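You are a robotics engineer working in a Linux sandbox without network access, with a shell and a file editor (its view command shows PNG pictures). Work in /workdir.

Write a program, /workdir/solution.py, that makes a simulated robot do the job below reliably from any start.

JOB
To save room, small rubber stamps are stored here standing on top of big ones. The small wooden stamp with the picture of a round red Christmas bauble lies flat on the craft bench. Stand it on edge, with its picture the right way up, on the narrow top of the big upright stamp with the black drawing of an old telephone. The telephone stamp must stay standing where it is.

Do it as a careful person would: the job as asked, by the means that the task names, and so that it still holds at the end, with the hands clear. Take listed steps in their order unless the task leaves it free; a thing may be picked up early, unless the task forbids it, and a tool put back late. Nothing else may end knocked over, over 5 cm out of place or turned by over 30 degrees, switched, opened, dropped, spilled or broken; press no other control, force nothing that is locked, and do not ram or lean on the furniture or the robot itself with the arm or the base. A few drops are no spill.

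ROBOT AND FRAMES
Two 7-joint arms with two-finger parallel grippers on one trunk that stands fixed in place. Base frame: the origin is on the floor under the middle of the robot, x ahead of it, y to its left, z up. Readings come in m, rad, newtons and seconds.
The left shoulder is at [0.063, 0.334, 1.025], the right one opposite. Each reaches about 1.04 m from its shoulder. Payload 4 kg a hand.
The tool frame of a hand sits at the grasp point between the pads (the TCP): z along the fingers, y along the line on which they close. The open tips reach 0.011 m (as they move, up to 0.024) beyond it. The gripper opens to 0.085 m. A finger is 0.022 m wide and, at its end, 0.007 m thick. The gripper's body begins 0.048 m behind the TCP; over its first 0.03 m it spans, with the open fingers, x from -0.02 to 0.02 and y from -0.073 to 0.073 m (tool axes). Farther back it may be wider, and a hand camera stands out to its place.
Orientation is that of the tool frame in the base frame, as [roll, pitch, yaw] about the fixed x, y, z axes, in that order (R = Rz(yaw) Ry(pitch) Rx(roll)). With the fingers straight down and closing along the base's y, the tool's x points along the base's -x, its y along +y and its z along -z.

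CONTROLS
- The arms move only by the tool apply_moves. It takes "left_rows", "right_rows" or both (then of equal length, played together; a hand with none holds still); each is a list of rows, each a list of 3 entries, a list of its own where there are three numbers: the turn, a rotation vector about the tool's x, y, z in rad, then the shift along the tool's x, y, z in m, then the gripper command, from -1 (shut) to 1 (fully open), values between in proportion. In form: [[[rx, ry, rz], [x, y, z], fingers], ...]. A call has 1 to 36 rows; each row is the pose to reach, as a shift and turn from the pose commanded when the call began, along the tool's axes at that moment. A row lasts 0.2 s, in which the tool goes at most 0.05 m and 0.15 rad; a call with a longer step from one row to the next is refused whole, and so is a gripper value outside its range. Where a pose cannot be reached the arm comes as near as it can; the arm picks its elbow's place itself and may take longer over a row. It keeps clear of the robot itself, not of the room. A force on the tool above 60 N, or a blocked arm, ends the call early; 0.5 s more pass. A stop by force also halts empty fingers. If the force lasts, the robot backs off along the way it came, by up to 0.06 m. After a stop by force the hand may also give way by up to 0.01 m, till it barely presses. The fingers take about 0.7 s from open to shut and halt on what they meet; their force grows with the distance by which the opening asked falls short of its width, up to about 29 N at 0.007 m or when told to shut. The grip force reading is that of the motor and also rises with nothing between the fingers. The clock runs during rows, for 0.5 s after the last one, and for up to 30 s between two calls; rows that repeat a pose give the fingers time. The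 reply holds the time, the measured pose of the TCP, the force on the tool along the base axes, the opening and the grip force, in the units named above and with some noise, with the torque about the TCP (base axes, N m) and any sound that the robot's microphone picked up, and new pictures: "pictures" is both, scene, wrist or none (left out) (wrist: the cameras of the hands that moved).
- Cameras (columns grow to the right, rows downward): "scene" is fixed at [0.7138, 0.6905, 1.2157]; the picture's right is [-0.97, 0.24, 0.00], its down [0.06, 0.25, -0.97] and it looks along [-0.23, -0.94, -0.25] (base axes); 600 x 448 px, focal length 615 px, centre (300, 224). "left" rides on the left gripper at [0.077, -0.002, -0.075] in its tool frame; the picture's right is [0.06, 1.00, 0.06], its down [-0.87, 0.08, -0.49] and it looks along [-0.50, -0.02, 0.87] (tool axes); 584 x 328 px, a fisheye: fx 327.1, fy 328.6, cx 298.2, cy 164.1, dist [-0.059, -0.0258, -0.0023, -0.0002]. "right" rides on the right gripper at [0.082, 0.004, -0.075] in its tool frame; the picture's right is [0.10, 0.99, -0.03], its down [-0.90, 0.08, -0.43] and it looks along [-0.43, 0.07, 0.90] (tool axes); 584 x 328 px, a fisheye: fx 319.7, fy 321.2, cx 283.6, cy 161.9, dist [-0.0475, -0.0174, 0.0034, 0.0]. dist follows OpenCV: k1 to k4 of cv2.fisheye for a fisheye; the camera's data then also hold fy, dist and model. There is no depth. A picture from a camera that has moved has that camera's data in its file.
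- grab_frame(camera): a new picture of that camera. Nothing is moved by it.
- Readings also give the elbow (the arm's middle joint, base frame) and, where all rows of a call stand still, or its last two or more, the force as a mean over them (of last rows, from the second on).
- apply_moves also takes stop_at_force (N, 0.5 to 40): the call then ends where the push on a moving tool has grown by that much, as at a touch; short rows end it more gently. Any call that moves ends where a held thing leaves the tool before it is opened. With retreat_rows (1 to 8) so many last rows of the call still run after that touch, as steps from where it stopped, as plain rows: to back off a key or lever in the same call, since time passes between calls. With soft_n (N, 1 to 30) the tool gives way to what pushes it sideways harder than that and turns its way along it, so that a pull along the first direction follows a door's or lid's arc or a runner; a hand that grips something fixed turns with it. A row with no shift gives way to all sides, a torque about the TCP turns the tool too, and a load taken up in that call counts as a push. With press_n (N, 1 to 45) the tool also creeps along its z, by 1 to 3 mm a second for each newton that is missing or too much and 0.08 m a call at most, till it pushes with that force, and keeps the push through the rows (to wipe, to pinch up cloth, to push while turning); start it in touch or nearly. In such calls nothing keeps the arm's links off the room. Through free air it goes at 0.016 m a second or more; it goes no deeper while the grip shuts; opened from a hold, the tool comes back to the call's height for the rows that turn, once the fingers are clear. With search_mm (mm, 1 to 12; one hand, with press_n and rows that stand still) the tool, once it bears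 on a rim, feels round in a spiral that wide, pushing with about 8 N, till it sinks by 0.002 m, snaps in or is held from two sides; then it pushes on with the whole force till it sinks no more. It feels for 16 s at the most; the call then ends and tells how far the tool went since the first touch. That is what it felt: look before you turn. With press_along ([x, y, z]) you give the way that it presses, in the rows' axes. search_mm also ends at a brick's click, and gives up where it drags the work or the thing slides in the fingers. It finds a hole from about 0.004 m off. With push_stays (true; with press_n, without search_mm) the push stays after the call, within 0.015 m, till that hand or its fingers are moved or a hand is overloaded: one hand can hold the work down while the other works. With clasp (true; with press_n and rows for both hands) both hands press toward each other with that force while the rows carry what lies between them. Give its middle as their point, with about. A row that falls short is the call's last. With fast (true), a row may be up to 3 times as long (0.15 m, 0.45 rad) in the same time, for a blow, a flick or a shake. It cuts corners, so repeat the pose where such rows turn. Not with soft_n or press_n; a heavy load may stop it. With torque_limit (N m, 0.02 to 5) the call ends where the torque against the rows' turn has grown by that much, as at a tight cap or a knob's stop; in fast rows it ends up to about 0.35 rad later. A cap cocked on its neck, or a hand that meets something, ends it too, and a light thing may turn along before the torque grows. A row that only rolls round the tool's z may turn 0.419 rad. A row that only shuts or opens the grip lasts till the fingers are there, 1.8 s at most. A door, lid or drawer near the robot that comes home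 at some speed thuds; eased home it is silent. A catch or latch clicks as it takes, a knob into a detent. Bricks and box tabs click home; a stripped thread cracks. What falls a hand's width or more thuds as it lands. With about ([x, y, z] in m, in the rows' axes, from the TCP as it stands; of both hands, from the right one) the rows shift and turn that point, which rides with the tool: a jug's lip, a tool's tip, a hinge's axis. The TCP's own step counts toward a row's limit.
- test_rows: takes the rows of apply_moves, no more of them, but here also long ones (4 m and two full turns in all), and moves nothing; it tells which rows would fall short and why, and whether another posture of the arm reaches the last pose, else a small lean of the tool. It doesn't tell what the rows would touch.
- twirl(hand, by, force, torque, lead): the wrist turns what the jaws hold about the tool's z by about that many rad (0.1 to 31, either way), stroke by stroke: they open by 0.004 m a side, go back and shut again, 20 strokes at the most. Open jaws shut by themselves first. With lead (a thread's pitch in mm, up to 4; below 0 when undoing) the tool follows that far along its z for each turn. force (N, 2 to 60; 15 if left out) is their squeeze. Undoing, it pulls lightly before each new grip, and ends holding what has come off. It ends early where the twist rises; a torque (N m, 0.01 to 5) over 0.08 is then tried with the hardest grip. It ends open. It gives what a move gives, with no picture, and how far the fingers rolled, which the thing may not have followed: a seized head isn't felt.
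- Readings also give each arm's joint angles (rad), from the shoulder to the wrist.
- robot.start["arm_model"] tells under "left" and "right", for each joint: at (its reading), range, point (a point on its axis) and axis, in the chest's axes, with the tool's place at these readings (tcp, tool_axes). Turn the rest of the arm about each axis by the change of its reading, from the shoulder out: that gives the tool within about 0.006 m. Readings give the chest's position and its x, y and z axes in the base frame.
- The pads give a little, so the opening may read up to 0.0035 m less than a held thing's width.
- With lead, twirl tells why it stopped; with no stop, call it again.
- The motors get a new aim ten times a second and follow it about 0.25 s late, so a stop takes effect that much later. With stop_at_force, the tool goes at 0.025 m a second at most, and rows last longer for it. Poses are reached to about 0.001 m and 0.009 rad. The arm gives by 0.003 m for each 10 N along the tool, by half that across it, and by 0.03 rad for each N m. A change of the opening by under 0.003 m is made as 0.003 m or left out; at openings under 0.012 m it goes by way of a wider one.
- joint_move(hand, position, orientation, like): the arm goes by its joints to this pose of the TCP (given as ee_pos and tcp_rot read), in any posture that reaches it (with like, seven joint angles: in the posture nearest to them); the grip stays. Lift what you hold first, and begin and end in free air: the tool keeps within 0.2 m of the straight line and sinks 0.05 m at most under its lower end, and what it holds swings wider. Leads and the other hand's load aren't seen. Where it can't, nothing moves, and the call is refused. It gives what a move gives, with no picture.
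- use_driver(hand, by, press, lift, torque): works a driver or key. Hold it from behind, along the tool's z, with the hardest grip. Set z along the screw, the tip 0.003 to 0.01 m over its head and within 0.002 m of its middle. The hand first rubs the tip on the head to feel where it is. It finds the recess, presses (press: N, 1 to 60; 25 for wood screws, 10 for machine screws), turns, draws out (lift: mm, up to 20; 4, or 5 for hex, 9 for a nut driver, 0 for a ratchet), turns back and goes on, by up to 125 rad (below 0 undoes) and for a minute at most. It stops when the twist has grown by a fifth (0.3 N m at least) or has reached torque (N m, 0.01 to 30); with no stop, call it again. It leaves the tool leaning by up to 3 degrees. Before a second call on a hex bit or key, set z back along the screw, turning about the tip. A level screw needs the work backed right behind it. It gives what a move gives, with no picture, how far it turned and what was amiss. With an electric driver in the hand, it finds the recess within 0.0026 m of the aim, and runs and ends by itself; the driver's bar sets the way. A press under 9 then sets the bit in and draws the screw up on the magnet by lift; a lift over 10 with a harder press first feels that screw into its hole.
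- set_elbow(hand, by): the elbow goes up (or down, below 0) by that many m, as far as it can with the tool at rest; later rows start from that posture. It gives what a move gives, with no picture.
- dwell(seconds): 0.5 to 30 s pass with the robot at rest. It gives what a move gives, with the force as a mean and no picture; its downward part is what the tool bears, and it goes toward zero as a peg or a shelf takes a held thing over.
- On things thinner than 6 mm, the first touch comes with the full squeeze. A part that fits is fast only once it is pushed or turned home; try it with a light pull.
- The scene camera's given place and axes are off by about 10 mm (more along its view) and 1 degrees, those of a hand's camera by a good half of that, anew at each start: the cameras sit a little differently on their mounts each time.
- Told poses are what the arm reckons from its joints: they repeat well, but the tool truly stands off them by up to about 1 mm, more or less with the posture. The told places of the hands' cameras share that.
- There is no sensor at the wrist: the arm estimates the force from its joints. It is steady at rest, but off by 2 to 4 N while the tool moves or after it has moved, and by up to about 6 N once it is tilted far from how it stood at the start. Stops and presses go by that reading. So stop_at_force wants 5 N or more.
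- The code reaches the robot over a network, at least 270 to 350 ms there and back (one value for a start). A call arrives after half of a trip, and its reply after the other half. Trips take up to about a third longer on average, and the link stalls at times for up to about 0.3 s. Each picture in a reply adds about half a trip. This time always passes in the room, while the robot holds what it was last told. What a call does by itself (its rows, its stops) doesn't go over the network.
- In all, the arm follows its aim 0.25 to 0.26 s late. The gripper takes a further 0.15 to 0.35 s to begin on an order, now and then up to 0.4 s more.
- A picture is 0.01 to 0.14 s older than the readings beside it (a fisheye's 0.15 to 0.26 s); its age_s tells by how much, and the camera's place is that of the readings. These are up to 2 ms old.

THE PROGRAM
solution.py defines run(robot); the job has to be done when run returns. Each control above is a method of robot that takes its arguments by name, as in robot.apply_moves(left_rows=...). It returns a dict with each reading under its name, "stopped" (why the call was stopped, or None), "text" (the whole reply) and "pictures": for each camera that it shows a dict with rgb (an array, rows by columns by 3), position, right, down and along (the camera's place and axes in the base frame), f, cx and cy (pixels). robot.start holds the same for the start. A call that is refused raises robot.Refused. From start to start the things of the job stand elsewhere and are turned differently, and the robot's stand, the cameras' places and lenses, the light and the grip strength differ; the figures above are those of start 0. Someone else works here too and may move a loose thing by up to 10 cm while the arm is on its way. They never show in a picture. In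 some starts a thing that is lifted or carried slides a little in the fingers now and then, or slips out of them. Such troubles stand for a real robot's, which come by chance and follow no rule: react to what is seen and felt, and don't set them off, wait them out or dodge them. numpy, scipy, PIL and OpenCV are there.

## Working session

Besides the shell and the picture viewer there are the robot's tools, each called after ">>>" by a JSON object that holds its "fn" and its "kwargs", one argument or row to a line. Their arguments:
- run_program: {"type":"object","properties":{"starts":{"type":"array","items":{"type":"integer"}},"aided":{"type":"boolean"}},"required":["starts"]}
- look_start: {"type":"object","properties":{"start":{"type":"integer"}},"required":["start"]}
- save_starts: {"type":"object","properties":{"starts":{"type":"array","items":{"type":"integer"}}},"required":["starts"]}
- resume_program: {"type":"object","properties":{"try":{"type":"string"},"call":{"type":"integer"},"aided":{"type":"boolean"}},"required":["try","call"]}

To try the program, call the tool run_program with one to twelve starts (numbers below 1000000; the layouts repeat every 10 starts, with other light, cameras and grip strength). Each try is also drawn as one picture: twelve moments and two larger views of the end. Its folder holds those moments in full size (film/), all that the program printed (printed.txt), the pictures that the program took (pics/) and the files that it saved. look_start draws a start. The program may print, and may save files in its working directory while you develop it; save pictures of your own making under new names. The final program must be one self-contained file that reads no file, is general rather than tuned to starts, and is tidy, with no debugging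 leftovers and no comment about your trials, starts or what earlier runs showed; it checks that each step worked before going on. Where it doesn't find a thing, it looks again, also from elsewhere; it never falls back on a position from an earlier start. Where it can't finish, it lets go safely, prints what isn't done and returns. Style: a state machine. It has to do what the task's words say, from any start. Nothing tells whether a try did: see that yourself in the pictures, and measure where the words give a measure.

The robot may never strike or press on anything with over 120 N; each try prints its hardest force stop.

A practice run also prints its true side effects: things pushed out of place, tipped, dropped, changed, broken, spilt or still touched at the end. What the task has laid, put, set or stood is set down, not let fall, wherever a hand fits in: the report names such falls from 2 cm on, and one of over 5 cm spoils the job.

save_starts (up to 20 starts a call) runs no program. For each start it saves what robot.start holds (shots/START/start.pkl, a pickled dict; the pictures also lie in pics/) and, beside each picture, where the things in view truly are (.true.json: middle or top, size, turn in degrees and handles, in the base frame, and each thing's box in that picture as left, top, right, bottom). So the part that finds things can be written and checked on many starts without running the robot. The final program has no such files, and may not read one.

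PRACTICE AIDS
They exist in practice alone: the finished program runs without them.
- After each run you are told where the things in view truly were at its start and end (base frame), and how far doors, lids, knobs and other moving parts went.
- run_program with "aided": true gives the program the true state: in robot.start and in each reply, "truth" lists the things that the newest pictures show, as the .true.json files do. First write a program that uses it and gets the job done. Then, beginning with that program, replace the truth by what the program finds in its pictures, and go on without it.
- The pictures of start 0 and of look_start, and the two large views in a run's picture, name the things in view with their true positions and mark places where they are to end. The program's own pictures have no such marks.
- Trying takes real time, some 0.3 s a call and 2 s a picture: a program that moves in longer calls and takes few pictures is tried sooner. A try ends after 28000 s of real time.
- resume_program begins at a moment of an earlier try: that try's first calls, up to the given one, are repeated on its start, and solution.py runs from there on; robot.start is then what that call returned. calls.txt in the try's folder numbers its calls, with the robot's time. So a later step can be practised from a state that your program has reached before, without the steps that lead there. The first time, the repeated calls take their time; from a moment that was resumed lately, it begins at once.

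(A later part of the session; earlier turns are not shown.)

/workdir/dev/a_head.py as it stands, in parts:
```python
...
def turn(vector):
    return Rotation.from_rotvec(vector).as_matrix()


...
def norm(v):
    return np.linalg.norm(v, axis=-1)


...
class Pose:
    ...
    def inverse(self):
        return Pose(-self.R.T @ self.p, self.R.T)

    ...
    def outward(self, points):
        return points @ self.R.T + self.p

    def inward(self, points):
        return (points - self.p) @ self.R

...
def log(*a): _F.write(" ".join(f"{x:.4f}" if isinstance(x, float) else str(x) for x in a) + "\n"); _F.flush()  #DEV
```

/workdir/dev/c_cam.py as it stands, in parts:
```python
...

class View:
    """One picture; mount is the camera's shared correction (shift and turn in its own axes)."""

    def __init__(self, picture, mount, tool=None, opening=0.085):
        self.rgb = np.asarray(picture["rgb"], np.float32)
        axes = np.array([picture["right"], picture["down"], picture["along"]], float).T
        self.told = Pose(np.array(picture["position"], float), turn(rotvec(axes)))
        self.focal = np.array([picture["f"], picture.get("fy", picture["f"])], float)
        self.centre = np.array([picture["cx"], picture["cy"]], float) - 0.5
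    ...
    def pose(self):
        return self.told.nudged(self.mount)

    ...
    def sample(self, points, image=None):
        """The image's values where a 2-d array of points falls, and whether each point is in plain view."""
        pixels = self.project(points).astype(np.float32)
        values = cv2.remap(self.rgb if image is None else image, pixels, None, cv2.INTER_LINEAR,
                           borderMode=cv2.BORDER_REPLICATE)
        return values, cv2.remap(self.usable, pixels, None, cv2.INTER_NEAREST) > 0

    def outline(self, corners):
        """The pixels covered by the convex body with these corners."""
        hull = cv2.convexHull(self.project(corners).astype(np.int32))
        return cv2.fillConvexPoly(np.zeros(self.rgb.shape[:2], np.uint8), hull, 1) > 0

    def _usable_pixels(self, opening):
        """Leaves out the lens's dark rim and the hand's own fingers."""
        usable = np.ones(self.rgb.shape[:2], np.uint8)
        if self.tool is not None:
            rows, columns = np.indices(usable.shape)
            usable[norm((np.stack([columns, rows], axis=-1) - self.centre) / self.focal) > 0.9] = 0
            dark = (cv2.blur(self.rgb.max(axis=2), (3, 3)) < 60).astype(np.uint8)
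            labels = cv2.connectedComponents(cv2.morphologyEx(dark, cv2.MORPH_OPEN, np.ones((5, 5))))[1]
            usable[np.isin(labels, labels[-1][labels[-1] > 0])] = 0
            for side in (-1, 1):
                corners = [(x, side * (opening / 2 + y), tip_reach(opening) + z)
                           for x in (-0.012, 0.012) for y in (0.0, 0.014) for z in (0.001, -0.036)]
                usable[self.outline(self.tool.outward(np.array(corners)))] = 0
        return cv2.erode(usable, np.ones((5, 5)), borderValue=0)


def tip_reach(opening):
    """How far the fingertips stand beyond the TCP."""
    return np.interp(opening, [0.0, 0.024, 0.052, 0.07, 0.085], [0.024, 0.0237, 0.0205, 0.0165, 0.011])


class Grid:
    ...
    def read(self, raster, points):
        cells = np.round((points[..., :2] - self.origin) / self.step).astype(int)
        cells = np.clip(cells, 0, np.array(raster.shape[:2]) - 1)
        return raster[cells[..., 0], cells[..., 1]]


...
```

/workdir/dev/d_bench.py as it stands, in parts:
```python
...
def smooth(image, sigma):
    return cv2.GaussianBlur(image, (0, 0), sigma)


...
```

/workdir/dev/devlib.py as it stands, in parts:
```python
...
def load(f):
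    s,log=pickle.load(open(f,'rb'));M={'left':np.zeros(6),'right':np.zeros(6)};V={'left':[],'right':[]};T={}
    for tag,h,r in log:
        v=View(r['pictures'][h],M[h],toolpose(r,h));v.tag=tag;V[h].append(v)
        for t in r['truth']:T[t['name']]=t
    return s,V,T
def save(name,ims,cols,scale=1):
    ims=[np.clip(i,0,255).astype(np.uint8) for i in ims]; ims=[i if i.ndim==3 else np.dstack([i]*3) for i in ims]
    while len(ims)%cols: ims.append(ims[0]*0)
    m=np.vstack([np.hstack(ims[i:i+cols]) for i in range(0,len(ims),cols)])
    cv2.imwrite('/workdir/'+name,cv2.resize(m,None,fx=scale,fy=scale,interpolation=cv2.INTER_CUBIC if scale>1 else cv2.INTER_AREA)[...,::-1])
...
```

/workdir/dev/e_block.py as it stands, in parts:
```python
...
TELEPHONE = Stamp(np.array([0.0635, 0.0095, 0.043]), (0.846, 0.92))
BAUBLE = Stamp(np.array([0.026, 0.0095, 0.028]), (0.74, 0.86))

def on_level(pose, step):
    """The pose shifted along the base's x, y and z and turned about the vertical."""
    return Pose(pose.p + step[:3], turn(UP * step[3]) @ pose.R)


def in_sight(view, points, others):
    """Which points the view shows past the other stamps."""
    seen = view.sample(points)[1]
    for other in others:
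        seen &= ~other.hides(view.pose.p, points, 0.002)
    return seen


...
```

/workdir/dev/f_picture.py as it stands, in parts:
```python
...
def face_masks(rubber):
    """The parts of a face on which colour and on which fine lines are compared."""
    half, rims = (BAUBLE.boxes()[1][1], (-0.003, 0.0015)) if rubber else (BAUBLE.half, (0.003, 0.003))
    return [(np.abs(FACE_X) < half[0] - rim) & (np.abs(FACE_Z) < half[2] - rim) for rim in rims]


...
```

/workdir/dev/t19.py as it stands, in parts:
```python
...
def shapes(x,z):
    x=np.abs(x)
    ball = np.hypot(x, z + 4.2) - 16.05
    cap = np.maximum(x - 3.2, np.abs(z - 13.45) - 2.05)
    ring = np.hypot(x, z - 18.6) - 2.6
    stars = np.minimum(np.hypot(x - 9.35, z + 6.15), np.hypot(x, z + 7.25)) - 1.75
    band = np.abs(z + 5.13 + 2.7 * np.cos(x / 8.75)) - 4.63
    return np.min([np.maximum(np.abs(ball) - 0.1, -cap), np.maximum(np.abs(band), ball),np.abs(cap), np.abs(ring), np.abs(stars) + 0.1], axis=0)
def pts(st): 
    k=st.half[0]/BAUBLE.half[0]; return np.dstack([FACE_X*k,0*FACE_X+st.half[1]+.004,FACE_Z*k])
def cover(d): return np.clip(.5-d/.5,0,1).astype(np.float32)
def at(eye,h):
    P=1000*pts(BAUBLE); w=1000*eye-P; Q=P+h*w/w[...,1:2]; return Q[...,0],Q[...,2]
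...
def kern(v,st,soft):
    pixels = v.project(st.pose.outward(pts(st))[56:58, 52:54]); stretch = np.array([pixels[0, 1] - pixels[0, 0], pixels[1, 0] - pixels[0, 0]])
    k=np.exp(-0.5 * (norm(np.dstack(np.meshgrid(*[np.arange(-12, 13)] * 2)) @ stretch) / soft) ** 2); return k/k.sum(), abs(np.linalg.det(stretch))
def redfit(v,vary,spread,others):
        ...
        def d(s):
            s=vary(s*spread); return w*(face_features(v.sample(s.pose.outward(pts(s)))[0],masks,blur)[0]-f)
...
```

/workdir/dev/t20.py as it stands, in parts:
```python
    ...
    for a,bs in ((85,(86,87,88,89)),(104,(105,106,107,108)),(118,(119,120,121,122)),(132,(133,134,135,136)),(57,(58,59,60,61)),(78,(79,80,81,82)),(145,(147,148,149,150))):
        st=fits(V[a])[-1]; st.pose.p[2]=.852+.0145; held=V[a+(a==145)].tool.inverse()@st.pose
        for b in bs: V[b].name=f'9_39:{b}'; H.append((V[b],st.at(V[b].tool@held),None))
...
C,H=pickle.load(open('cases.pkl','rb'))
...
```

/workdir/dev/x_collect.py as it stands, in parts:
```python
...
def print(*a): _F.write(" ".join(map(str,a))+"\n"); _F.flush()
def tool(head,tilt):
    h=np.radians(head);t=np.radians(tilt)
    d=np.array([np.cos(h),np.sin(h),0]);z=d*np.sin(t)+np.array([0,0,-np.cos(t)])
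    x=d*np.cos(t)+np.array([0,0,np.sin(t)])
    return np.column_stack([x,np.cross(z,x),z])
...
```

View /workdir/o.png

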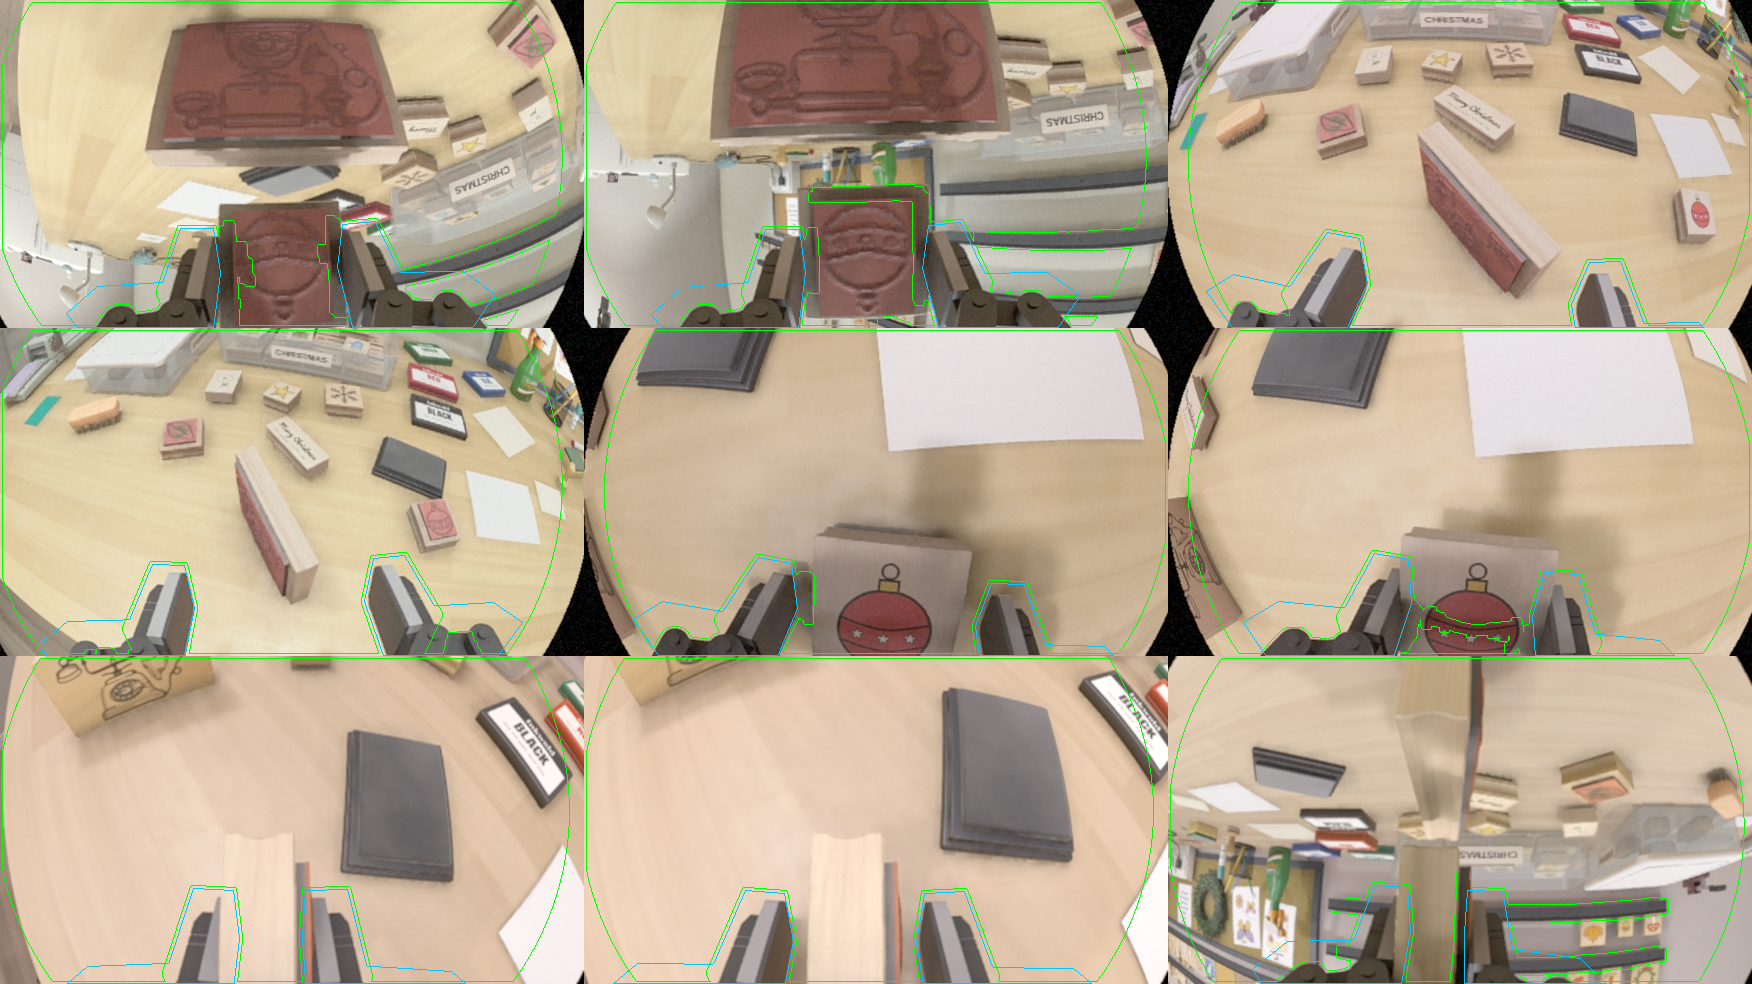

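```bash
cd /workdir/dev; python3 - <<'E'
import re
s=open('c_cam.py').read()
a=s.index('            dark = (cv2.blur'); b=s.index('        return cv2.erode(usable')
s=s[:a]+'''            for side, (half_width, profile) in product((-1, 1), FINGER_PARTS):
                corners = [(x, side * (opening / 2 + y), tip_reach(opening) + z)
                           for x in (-half_width, half_width) for y, z in profile]
                usable[self.outline(self.tool.outward(np.array(corners)))] = 0
'''+s[b:]
s=s.replace('''class View:''','''# Pad and link of a finger: half its width, and its corners outward from the pad's face and back from its tip.
FINGER_PARTS = ((0.012, ((0.0, 0.001), (0.014, 0.001), (0.014, -0.036), (0.0, -0.036))),
                (0.018, ((0.006, -0.036), (0.033, -0.043), (0.04, -0.058), (0.002, -0.058))))


class View:''')
open('c_cam.py','w').write(s)
s=open('e_block.py').read()
s=s.replace('(0.74, 0.86)','(0.732, 0.852)')
open('e_block.py','w').write(s)
E
sed -i 's/\.852+\.0145/.852+.0095/' t20.py; rm cases.pkl; time python3 t20.py | head -31
```

```text
a [ 0.23  0.25 -0.79  0.05  0.97] [0.91 1.06 1.05 0.78 0.01] [-1.71 -2.26 -3.44 -2.49  0.95] [2.65 3.04 1.35 1.14 0.99]
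b [ 0.33  0.43 -0.11  0.05  0.78] [0.94 1.28 0.99 0.84 0.05] [-1.67 -2.51 -2.72 -3.09  0.64] [2.64 3.2  1.94 1.57 0.87]
c [ 0.31 -1.23 -2.4   0.07  0.43] [1.01 1.07 1.2  0.51 0.05] [-1.01 -3.97 -4.58 -1.55  0.3 ] [ 2.94  1.16 -0.08  1.3   0.52]
9_39:86 lift 0.89 | 0.99 [ 1.2  0.2 -0.5] -1.6 | 0.92 [ 1.2  0.2 -0.4] -1.8 | 0.40 [ 1.3 -0.3 -0.6] -0.7 None
9_39:87 aim 0.89 | 0.95 [ 1.  -1.5 -0.5] 0.5 | 0.74 [ 1.1 -2.2  0.3] -1.6 | 0.40 [ 1.1 -3.2 -0.1] -1.4 None
9_39:88 lift 0.89 | 0.95 [ 0.6 -1.5 -0.5] 1.1 | 0.75 [ 0.9 -2.2  0.5] -1.9 | 0.40 [ 1.  -3.3 -0. ] 0.1 None
9_39:89 lift 0.89 | 0.95 [ 0.5 -1.8 -0.9] 1.4 | 0.74 [ 0.7 -2.2  0.3] -2.6 | 0.37 [ 0.8 -3.4 -0.2] -1.2 None
9_39:105 lift 0.89 | 0.99 [ 0.3 -0.3  0. ] 0.2 | 0.92 [ 0.2 -0.4  0. ] 0.5 | 0.38 [ 0.2 -0.3 -0.1] 1.4 None
9_39:106 aim 0.89 | 0.95 [-0.4  2.6 -2.5] 8.4 | 0.71 [-0.6  0.6 -0.4] 1.7 | 0.39 [-0.6  0.4 -0.4] 2.1 None
9_39:107 lift 0.89 | 0.95 [-0.2  2.5 -2.4] 7.8 | 0.71 [-0.2  0.6 -0.4] 1.3 | 0.34 [-0.2  0.1  0.1] 0.2 None
9_39:108 lift 0.89 | 0.94 [-0.1  2.8 -2.3] 8.3 | 0.71 [-0.2  0.6 -0.1] 1.3 | 0.34 [-0.2  0.4  0.4] -0.4 None
9_39:119 lift 0.88 | 0.99 [ 0.3 -0.1  0.2] -1.7 | 0.93 [ 0.3 -0.   0.4] -2.3 | 0.40 [ 0.3 -0.5  0. ] -0.9 None
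9_39:120 aim 0.88 | 0.97 [-0.3 -2.5 -3.7] -0.0 | 0.66 [-0.4 -3.3 -3.8] 5.9 | 0.34 [-0.3 -5.  -4. ] 1.8 None
9_39:121 lift 0.88 | 0.97 [ 0.1 -2.2 -4. ] 0.7 | 0.69 [ 0.2 -3.1 -3.8] 5.2 | 0.36 [ 0.2 -4.8 -4.2] 2.0 None
9_39:122 lift 0.88 | 0.97 [-0.2 -2.4 -3.9] 0.2 | 0.64 [-0.3 -2.9 -3.8] 6.3 | 0.32 [-0.2 -5.1 -4.3] 2.8 None
9_39:133 lift 0.87 | 0.98 [ 0.5  0.6 -0.2] 2.2 | 0.91 [0.6 0.4 0. ] 1.5 | 0.37 [0.6 0.1 0.5] 0.1 None
9_39:134 aim 0.87 | 0.95 [ 0.2  0.4 -6.1] 6.7 | 0.37 [ 0.2  0.5 -0.6] -0.2 | 0.33 [ 0.3 -1.1 -4.2] 3.4 None
9_39:135 lift 0.87 | 0.95 [ 0.7  0.4 -5.9] 6.8 | 0.36 [ 0.7  0.7 -1. ] 1.1 | 0.39 [ 0.7 -1.1 -4. ] 2.5 None
9_39:136 lift 0.87 | 0.94 [ 0.6  0.4 -6. ] 6.2 | 0.35 [ 0.5  0.7 -1.1] -0.3 | 0.40 [ 0.6 -1.7 -3.6] 2.1 None
9_39:58 lift 0.86 | 0.98 [-0.3  1.2 -0.4] -0.9 | 0.91 [-0.3  0.7 -0.5] -0.9 | 0.41 [-0.3  0.3 -0.5] -0.5 None
9_39:59 aim 0.86 | 0.99 [-0.2  0.9 -0.4] -1.1 | 0.90 [-0.3  0.7 -0.3] -1.0 | 0.42 [-0.3  0.3 -0.2] -0.5 None
9_39:60 aim 0.86 | 0.99 [-0.1  0.7 -0.4] -0.5 | 0.90 [-0.3  0.5 -0.5] -1.1 | 0.39 [-0.3  0.1 -0.9] -2.3 None
9_39:61 lower 0.86 | 0.99 [-0.3  1.  -0.5] -0.2 | 0.90 [-0.4  0.8 -0.6] -0.6 | 0.39 [-0.4  0.1 -1.1] -2.1 None
9_39:79 lift 0.87 | 0.98 [0.4 0.7 0.6] -4.3 | 0.87 [0.  0.3 0.8] -2.8 | 0.39 [ 0.2 -0.3  0.8] -3.3 None
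9_39:80 aim 0.87 | 0.99 [0.3 0.6 0.7] -3.4 | 0.91 [0.1 0.1 0.5] -2.5 | 0.39 [ 0.3 -0.4  0.5] -3.2 None
9_39:81 aim 0.87 | 0.99 [0.4 0.3 0.9] -3.8 | 0.90 [ 0.1 -0.2  0.8] -2.3 | 0.41 [ 0.5 -1.   0.8] -3.6 None
9_39:82 lower 0.87 | 0.99 [0.2 0.4 1.2] -3.3 | 0.91 [-0.  -0.1  1. ] -2.4 | 0.43 [ 0.4 -1.   1. ] -4.0 None
9_39:147 lift 0.23 | 0.26 [ 2.6 -2.5 22.5] -3.0 | 0.37 [-0.  -0.2 -0.5] -0.8 | 0.30 [-0.2 -0.9 -2.8] -0.1 None
9_39:148 aim 0.23 | 0.95 [-0.1 -0.1 -0.4] 0.7 | 0.72 [-0.3 -0.4 -1.4] 0.8 | 0.36 [-0.4 -0.9 -3. ] -0.0 None
9_39:149 aim 0.23 | 0.91 [-0.3 -0.1  0.1] 1.3 | 0.71 [-0.4 -0.2 -0.1] 1.3 | 0.33 [-0.5 -0.6 -2.5] 0.0 None
9_39:150 lower 0.24 | 0.78 [-0.9 -0.7  5.1] 6.2 | 0.65 [-0.5  0.1  2.8] 2.8 | 0.22 [-0.6 -0.2 -1.6] 0.5 None
real	0m54.758s
user	0m53.231s
sys	0m1.644s
```

```bash
cd /workdir/dev; cat > t22.py <<'E'
from t20 import *
import t20
t20.CH=redness; out=[]
def add(v,f,o): P=f.pose.outward(pts(f)); out.append((v.name,v.sample(P)[0],f.pose.inward(v.pose.p),f.pose.R[2],kern(v,f,.9),in_sight(v,P,o)))
for v,st,tel in C:
    t19.face_features=F.face_features; a,w=redfit(v,lambda x: st.at(on_level(st.pose,x)),[.004,.004,.003,.15],[tel])
    t19.face_features=ff; b,w=redfit(v,lambda x: st.at(on_level(a.pose,x)),[.004,.004,.003,.15],[tel]); add(v,b,[tel])
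for v,st,t in H[:24:2]:
    held=v.tool.inverse()@st.pose; vf=lambda held: lambda x: st.at(v.tool@Pose(held.p+x[:3],turn(x[3:])@held.R)); sp=[0.002, 0.001, 0.002, 0.01, 0.05, 0.01]
    t19.face_features=F.face_features; a,w=redfit(v,vf(held),sp,[])
    t19.face_features=ff; b,w=redfit(v,vf(v.tool.inverse()@a.pose),sp,[]); add(v,b,[])
pickle.dump(out,open('rub.pkl','wb'))
E
python3 t22.py; cat > t23.py <<'E'
from t19 import *
from scipy.optimize import nnls
D=pickle.load(open('rub.pkl','rb'))
def spread_out(values, mask, sigma):
    return smooth((values * mask).astype(np.float32), sigma) / np.maximum(smooth(mask.astype(np.float32), sigma), 1e-3)
def bp(g,m,b=1.): return spread_out(g,m,b)-spread_out(g,m,2.5*b)
def bases(eye,up,flip=1,W=1.6,H=1.):
    S=lambda h,d=(0,0): shapes(at(eye,h)[0]+d[0],flip*(at(eye,h)[1]+d[1]))-W
    top=cover(S(H)); anyr=cover(np.min([S(h) for h in (0,H/2,H)],axis=0)); wall=anyr-top
    gz,gx=np.gradient(smooth(S(H/2).astype(np.float32),.7),.5); lit=gx*up[0]+gz*up[2]
    below=cover(S(0,(1.2*up[0],1.2*up[2])))*(1-anyr); ao=smooth(cover(S(0)),1.5)*(1-anyr)
    return [top,wall,wall*lit,below,ao]
def corr(a,b): a=a-a.mean(); b=b-b.mean(); return a@b/norm(a)/norm(b)
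if __name__=='__main__':
  ims=[]
  for name,rgb,eye,up,(k,area),seen in D:
    m=face_masks(True)[1]&seen; g=np.log(rgb@np.float32([.55,.4,.05])+10); y=bp(g,m)[m]; r=[]
    for flip in (1,-1):
        B=[cv2.filter2D(b.astype(np.float32),-1,k) for b in bases(eye,up,flip)]; A=np.array([bp(b,m)[m] for b in B]).T
        c=np.linalg.solve(A.T@A+.01*np.eye(5),A.T@y); r.append((corr(A@c,y),c,B))
    print(name,up.round(1),round(eye[1]/norm(eye),2),round(area,2),round(r[0][0],2),round(r[1][0],2),r[0][1].round(2))
    ims+=[128+2500*bp(g,m)*m,128+2500*bp(sum(c*b for c,b in zip(*r[0][1:])),m)*m]
  save('o.png',[i[::-1] for i in ims],16)
E
python3 t23.py
```

```text
20:65 [-0.  0. -1.] 0.6 0.2 0.61 0.06 [-0.15  0.    0.1   0.23  0.15]
20:23 [-0.  0. -1.] 0.58 0.19 0.54 0.05 [-0.18 -0.52  0.5   0.82  0.05]
20:84 [-0.  0. -1.] 0.57 0.19 0.57 0.13 [-0.07 -0.06  0.09  0.19  0.07]
20:82 [-0.  0. -1.] 0.38 0.11 0.38 0.11 [-0.09 -0.04  0.02 -0.03 -0.02]
20:61 [-0.  0. -1.] 0.44 0.11 0.51 0.05 [-0.17 -0.14  0.22  0.3   0.23]
20:73 [-0.  0. -1.] 0.43 0.1 0.51 0.12 [-0.17 -0.15  0.14  0.62  0.06]
21:17 [-0.  0. -1.] 0.92 0.73 0.77 0.09 [-0.17 -0.12  0.4   0.12  0.21]
21:22 [-0.  0. -1.] 0.84 0.65 0.75 0.11 [-0.14 -0.05  0.03  0.22  0.19]
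21:26 [-0.  0. -1.] 0.46 0.27 0.52 0.1 [-0.1  -0.22  0.29  0.23  0.23]
21:125 [-0.  0. -1.] 0.6 0.22 0.68 0.05 [-0.16 -0.12  0.2   0.51  0.06]
21:124 [-0.  0. -1.] 0.6 0.22 0.68 0.08 [-0.15 -0.22  0.31  0.63  0.1 ]
21:67 [-0.  0. -1.] 0.6 0.22 0.65 0.11 [-0.13 -0.01  0.05  0.07  0.17]
22:91 [ 0. -0.  1.] 0.62 0.19 0.59 0.09 [-0.11  0.19 -0.12  0.32 -0.04]
22:30 [ 0. -0.  1.] 0.57 0.19 0.57 0.06 [-0.14 -0.23  0.15 -0.48  0.22]
22:72 [ 0. -0.  1.] 0.58 0.19 0.58 0.12 [-0.11 -0.02  0.05 -0.08  0.07]
23:70 [0. 0. 1.] 0.58 0.23 0.55 0.1 [-0.09  0.26 -0.22 -0.26 -0.03]
23:50 [0. 0. 1.] 0.61 0.2 0.57 0.09 [-0.08  0.24 -0.15 -0.68  0.03]
23:51 [0. 0. 1.] 0.61 0.2 0.5 0.12 [-0.08  0.1  -0.01 -0.44  0.02]
23:48 [0. 0. 1.] 0.59 0.19 0.55 0.11 [-0.08  0.05  0.03 -0.15  0.09]
23:82 [0. 0. 1.] 0.77 0.19 0.74 0.13 [-0.09  0.32 -0.1  -0.48  0.01]
23:89 [0. 0. 1.] 0.72 0.19 0.72 0.14 [-0.13  0.3  -0.02 -0.34 -0.09]
24:43 [-0.  0. -1.] 0.59 0.2 0.66 0.08 [-0.13 -0.11  0.21  0.47  0.16]
24:124 [-0.  0. -1.] 0.58 0.2 0.66 0.02 [-0.12 -0.15  0.3   0.29  0.16]
24:61 [-0.  0. -1.] 0.58 0.2 0.61 0.06 [-0.13 -0.1   0.11  0.57  0.19]
24:60 [-0.  0. -1.] 0.58 0.2 0.64 0.04 [-0.14 -0.04  0.13  0.25  0.11]
24:30 [-0.  0. -1.] 0.59 0.2 0.63 0.06 [-0.13 -0.09  0.13 -0.11  0.26]
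24:93 [-0.  0. -1.] 0.59 0.2 0.62 0.08 [-0.14 -0.02  0.02  0.23  0.14]
25:53 [-1. -0.  0.] 0.97 1.78 0.66 0.07 [-0.12  0.13 -0.24  0.07 -0.05]
25:54 [-1. -0.  0.] 0.83 0.68 0.72 0.08 [-0.13 -0.23  0.31  0.22  0.01]
25:142 [-0.  0.  1.] 0.52 0.27 0.61 0.1 [-0.08  0.01  0.07  0.05  0.08]
25:149 [-0.  0.  1.] 0.52 0.27 0.6 0.11 [-0.09  0.04  0.02  0.18  0.01]
25:136 [-0.  0.  1.] 0.51 0.27 0.58 0.09 [-0.08 -0.01  0.09  0.09  0.06]
25:33 [-1. -0.  0.] 0.6 0.22 0.75 0.11 [-0.13 -0.04  0.14  0.53 -0.02]
26:79 [0. 0. 1.] 0.6 0.22 0.57 0.08 [-0.09  0.17 -0.13 -0.26  0.  ]
26:31 [0. 0. 1.] 0.57 0.2 0.56 0.12 [-0.12 -0.1   0.09  0.    0.09]
26:48 [0. 0. 1.] 0.51 0.16 0.49 0.14 [-0.1  -0.04  0.07 -0.13  0.  ]
26:65 [0. 0. 1.] 0.71 0.12 0.61 0.17 [-0.11  0.2   0.14 -0.2  -0.2 ]
26:39 [0. 0. 1.] 0.7 0.1 0.61 0.18 [-0.14 -0.12  0.39 -0.19  0.07]
26:44 [0. 0. 1.] 0.67 0.08 0.48 0.21 [-0.06 -0.09  0.35 -0.26  0.1 ]
27:149 [0. 0. 1.] 0.56 0.19 0.47 0.11 [-0.12  0.12  0.04 -0.6  -0.13]
27:141 [0. 0. 1.] 0.56 0.19 0.45 0.09 [-0.11  0.07  0.03 -0.36  0.13]
27:157 [0. 0. 1.] 0.56 0.19 0.49 0.1 [-0.12  0.01  0.17 -0.45 -0.  ]
27:143 [0. 0. 1.] 0.58 0.19 0.5 0.15 [-0.12  0.22 -0.07 -0.14 -0.08]
27:73 [0. 0. 1.] 0.58 0.19 0.48 0.08 [-0.1   0.17  0.01 -0.09 -0.06]
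27:136 [0. 0. 1.] 0.56 0.19 0.45 0.1 [-0.12  0.08  0.05 -0.01 -0.07]
28:15 [1. 0. 0.] 0.89 0.97 0.67 0.1 [-0.17 -0.03  0.36  0.15 -0.16]
28:21 [1. 0. 0.] 0.81 0.84 0.67 0.07 [-0.17  0.04  0.08  0.25 -0.19]
28:76 [1. 0. 0.] 0.62 0.23 0.75 0.13 [-0.17  0.09  0.17  0.87 -0.24]
28:32 [1. 0. 0.] 0.62 0.23 0.75 0.11 [-0.19  0.04  0.15  0.86 -0.2 ]
28:33 [1. 0. 0.] 0.6 0.22 0.74 0.1 [-0.17 -0.02  0.21  0.66 -0.07]
28:99 [1. 0. 0.] 0.51 0.21 0.64 0.14 [-0.12 -0.07  0.14  0.37 -0.09]
39:47 [-1.  0.  0.] 0.57 0.19 0.72 0.1 [-0.15 -0.04  0.21  0.65  0.05]
39:51 [-1.  0.  0.] 0.57 0.19 0.66 0.14 [-0.1  -0.32  0.56 -1.19  0.37]
39:68 [-1.  0.  0.] 0.5 0.15 0.67 0.14 [-0.15 -0.04  0.23  0.45  0.15]
39:70 [-1.  0.  0.] 0.49 0.15 0.61 0.17 [-0.09 -0.21  0.42 -0.69  0.47]
39:104 [-1.  0.  0.] 0.63 0.09 0.71 0.13 [-0.21  0.22  0.17  0.42  0.02]
39:74 [-1.  0.  0.] 0.53 0.09 0.68 0.18 [-0.18  0.27 -0.11  1.01 -0.3 ]
9_39:86 [0. 1. 0.] 0.99 1.68 0.79 0.13 [-0.18  0.21  0.15  0.09 -0.11]
9_39:88 [ 0.  -0.1  1. ] 0.99 1.61 0.32 0.18 [-0.1  -0.1   0.61 -0.07 -0.  ]
9_39:105 [ 0.  1. -0.] 1.0 1.7 0.66 0.12 [-0.17 -0.25 -0.12  0.6  -0.18]
9_39:107 [0. 0. 1.] 1.0 1.73 0.56 0.15 [-0.04 -0.91  1.68 -0.16 -0.02]
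9_39:119 [0. 1. 0.] 0.99 1.7 0.8 0.13 [-0.19  0.2   0.14  0.08 -0.13]
9_39:121 [ 0. -0.  1.] 0.98 1.6 0.3 0.16 [-0.08 -0.12  0.42 -0.07  0.08]
9_39:133 [ 0.  1. -0.] 0.97 1.67 0.65 0.11 [-0.16 -0.5   0.23  0.7  -0.04]
9_39:135 [0.  0.1 1. ] 0.96 1.64 0.59 0.13 [ 0.06 -1.47  0.25 -0.05  0.33]
9_39:58 [ 0.  1. -0.] 0.98 1.92 0.74 0.2 [-0.16 -0.29  0.02  0.09  0.06]
9_39:60 [-0.  1. -0.] 0.98 1.92 0.75 0.19 [-0.18 -0.16 -0.04  0.16  0.02]
9_39:79 [0.1 1.  0. ] 0.99 1.74 0.67 0.13 [-0.17  0.14  0.93  0.02 -0.05]
9_39:81 [0.1 1.  0. ] 0.99 1.73 0.67 0.16 [-0.16  0.2   1.07 -0.01 -0.05]
```

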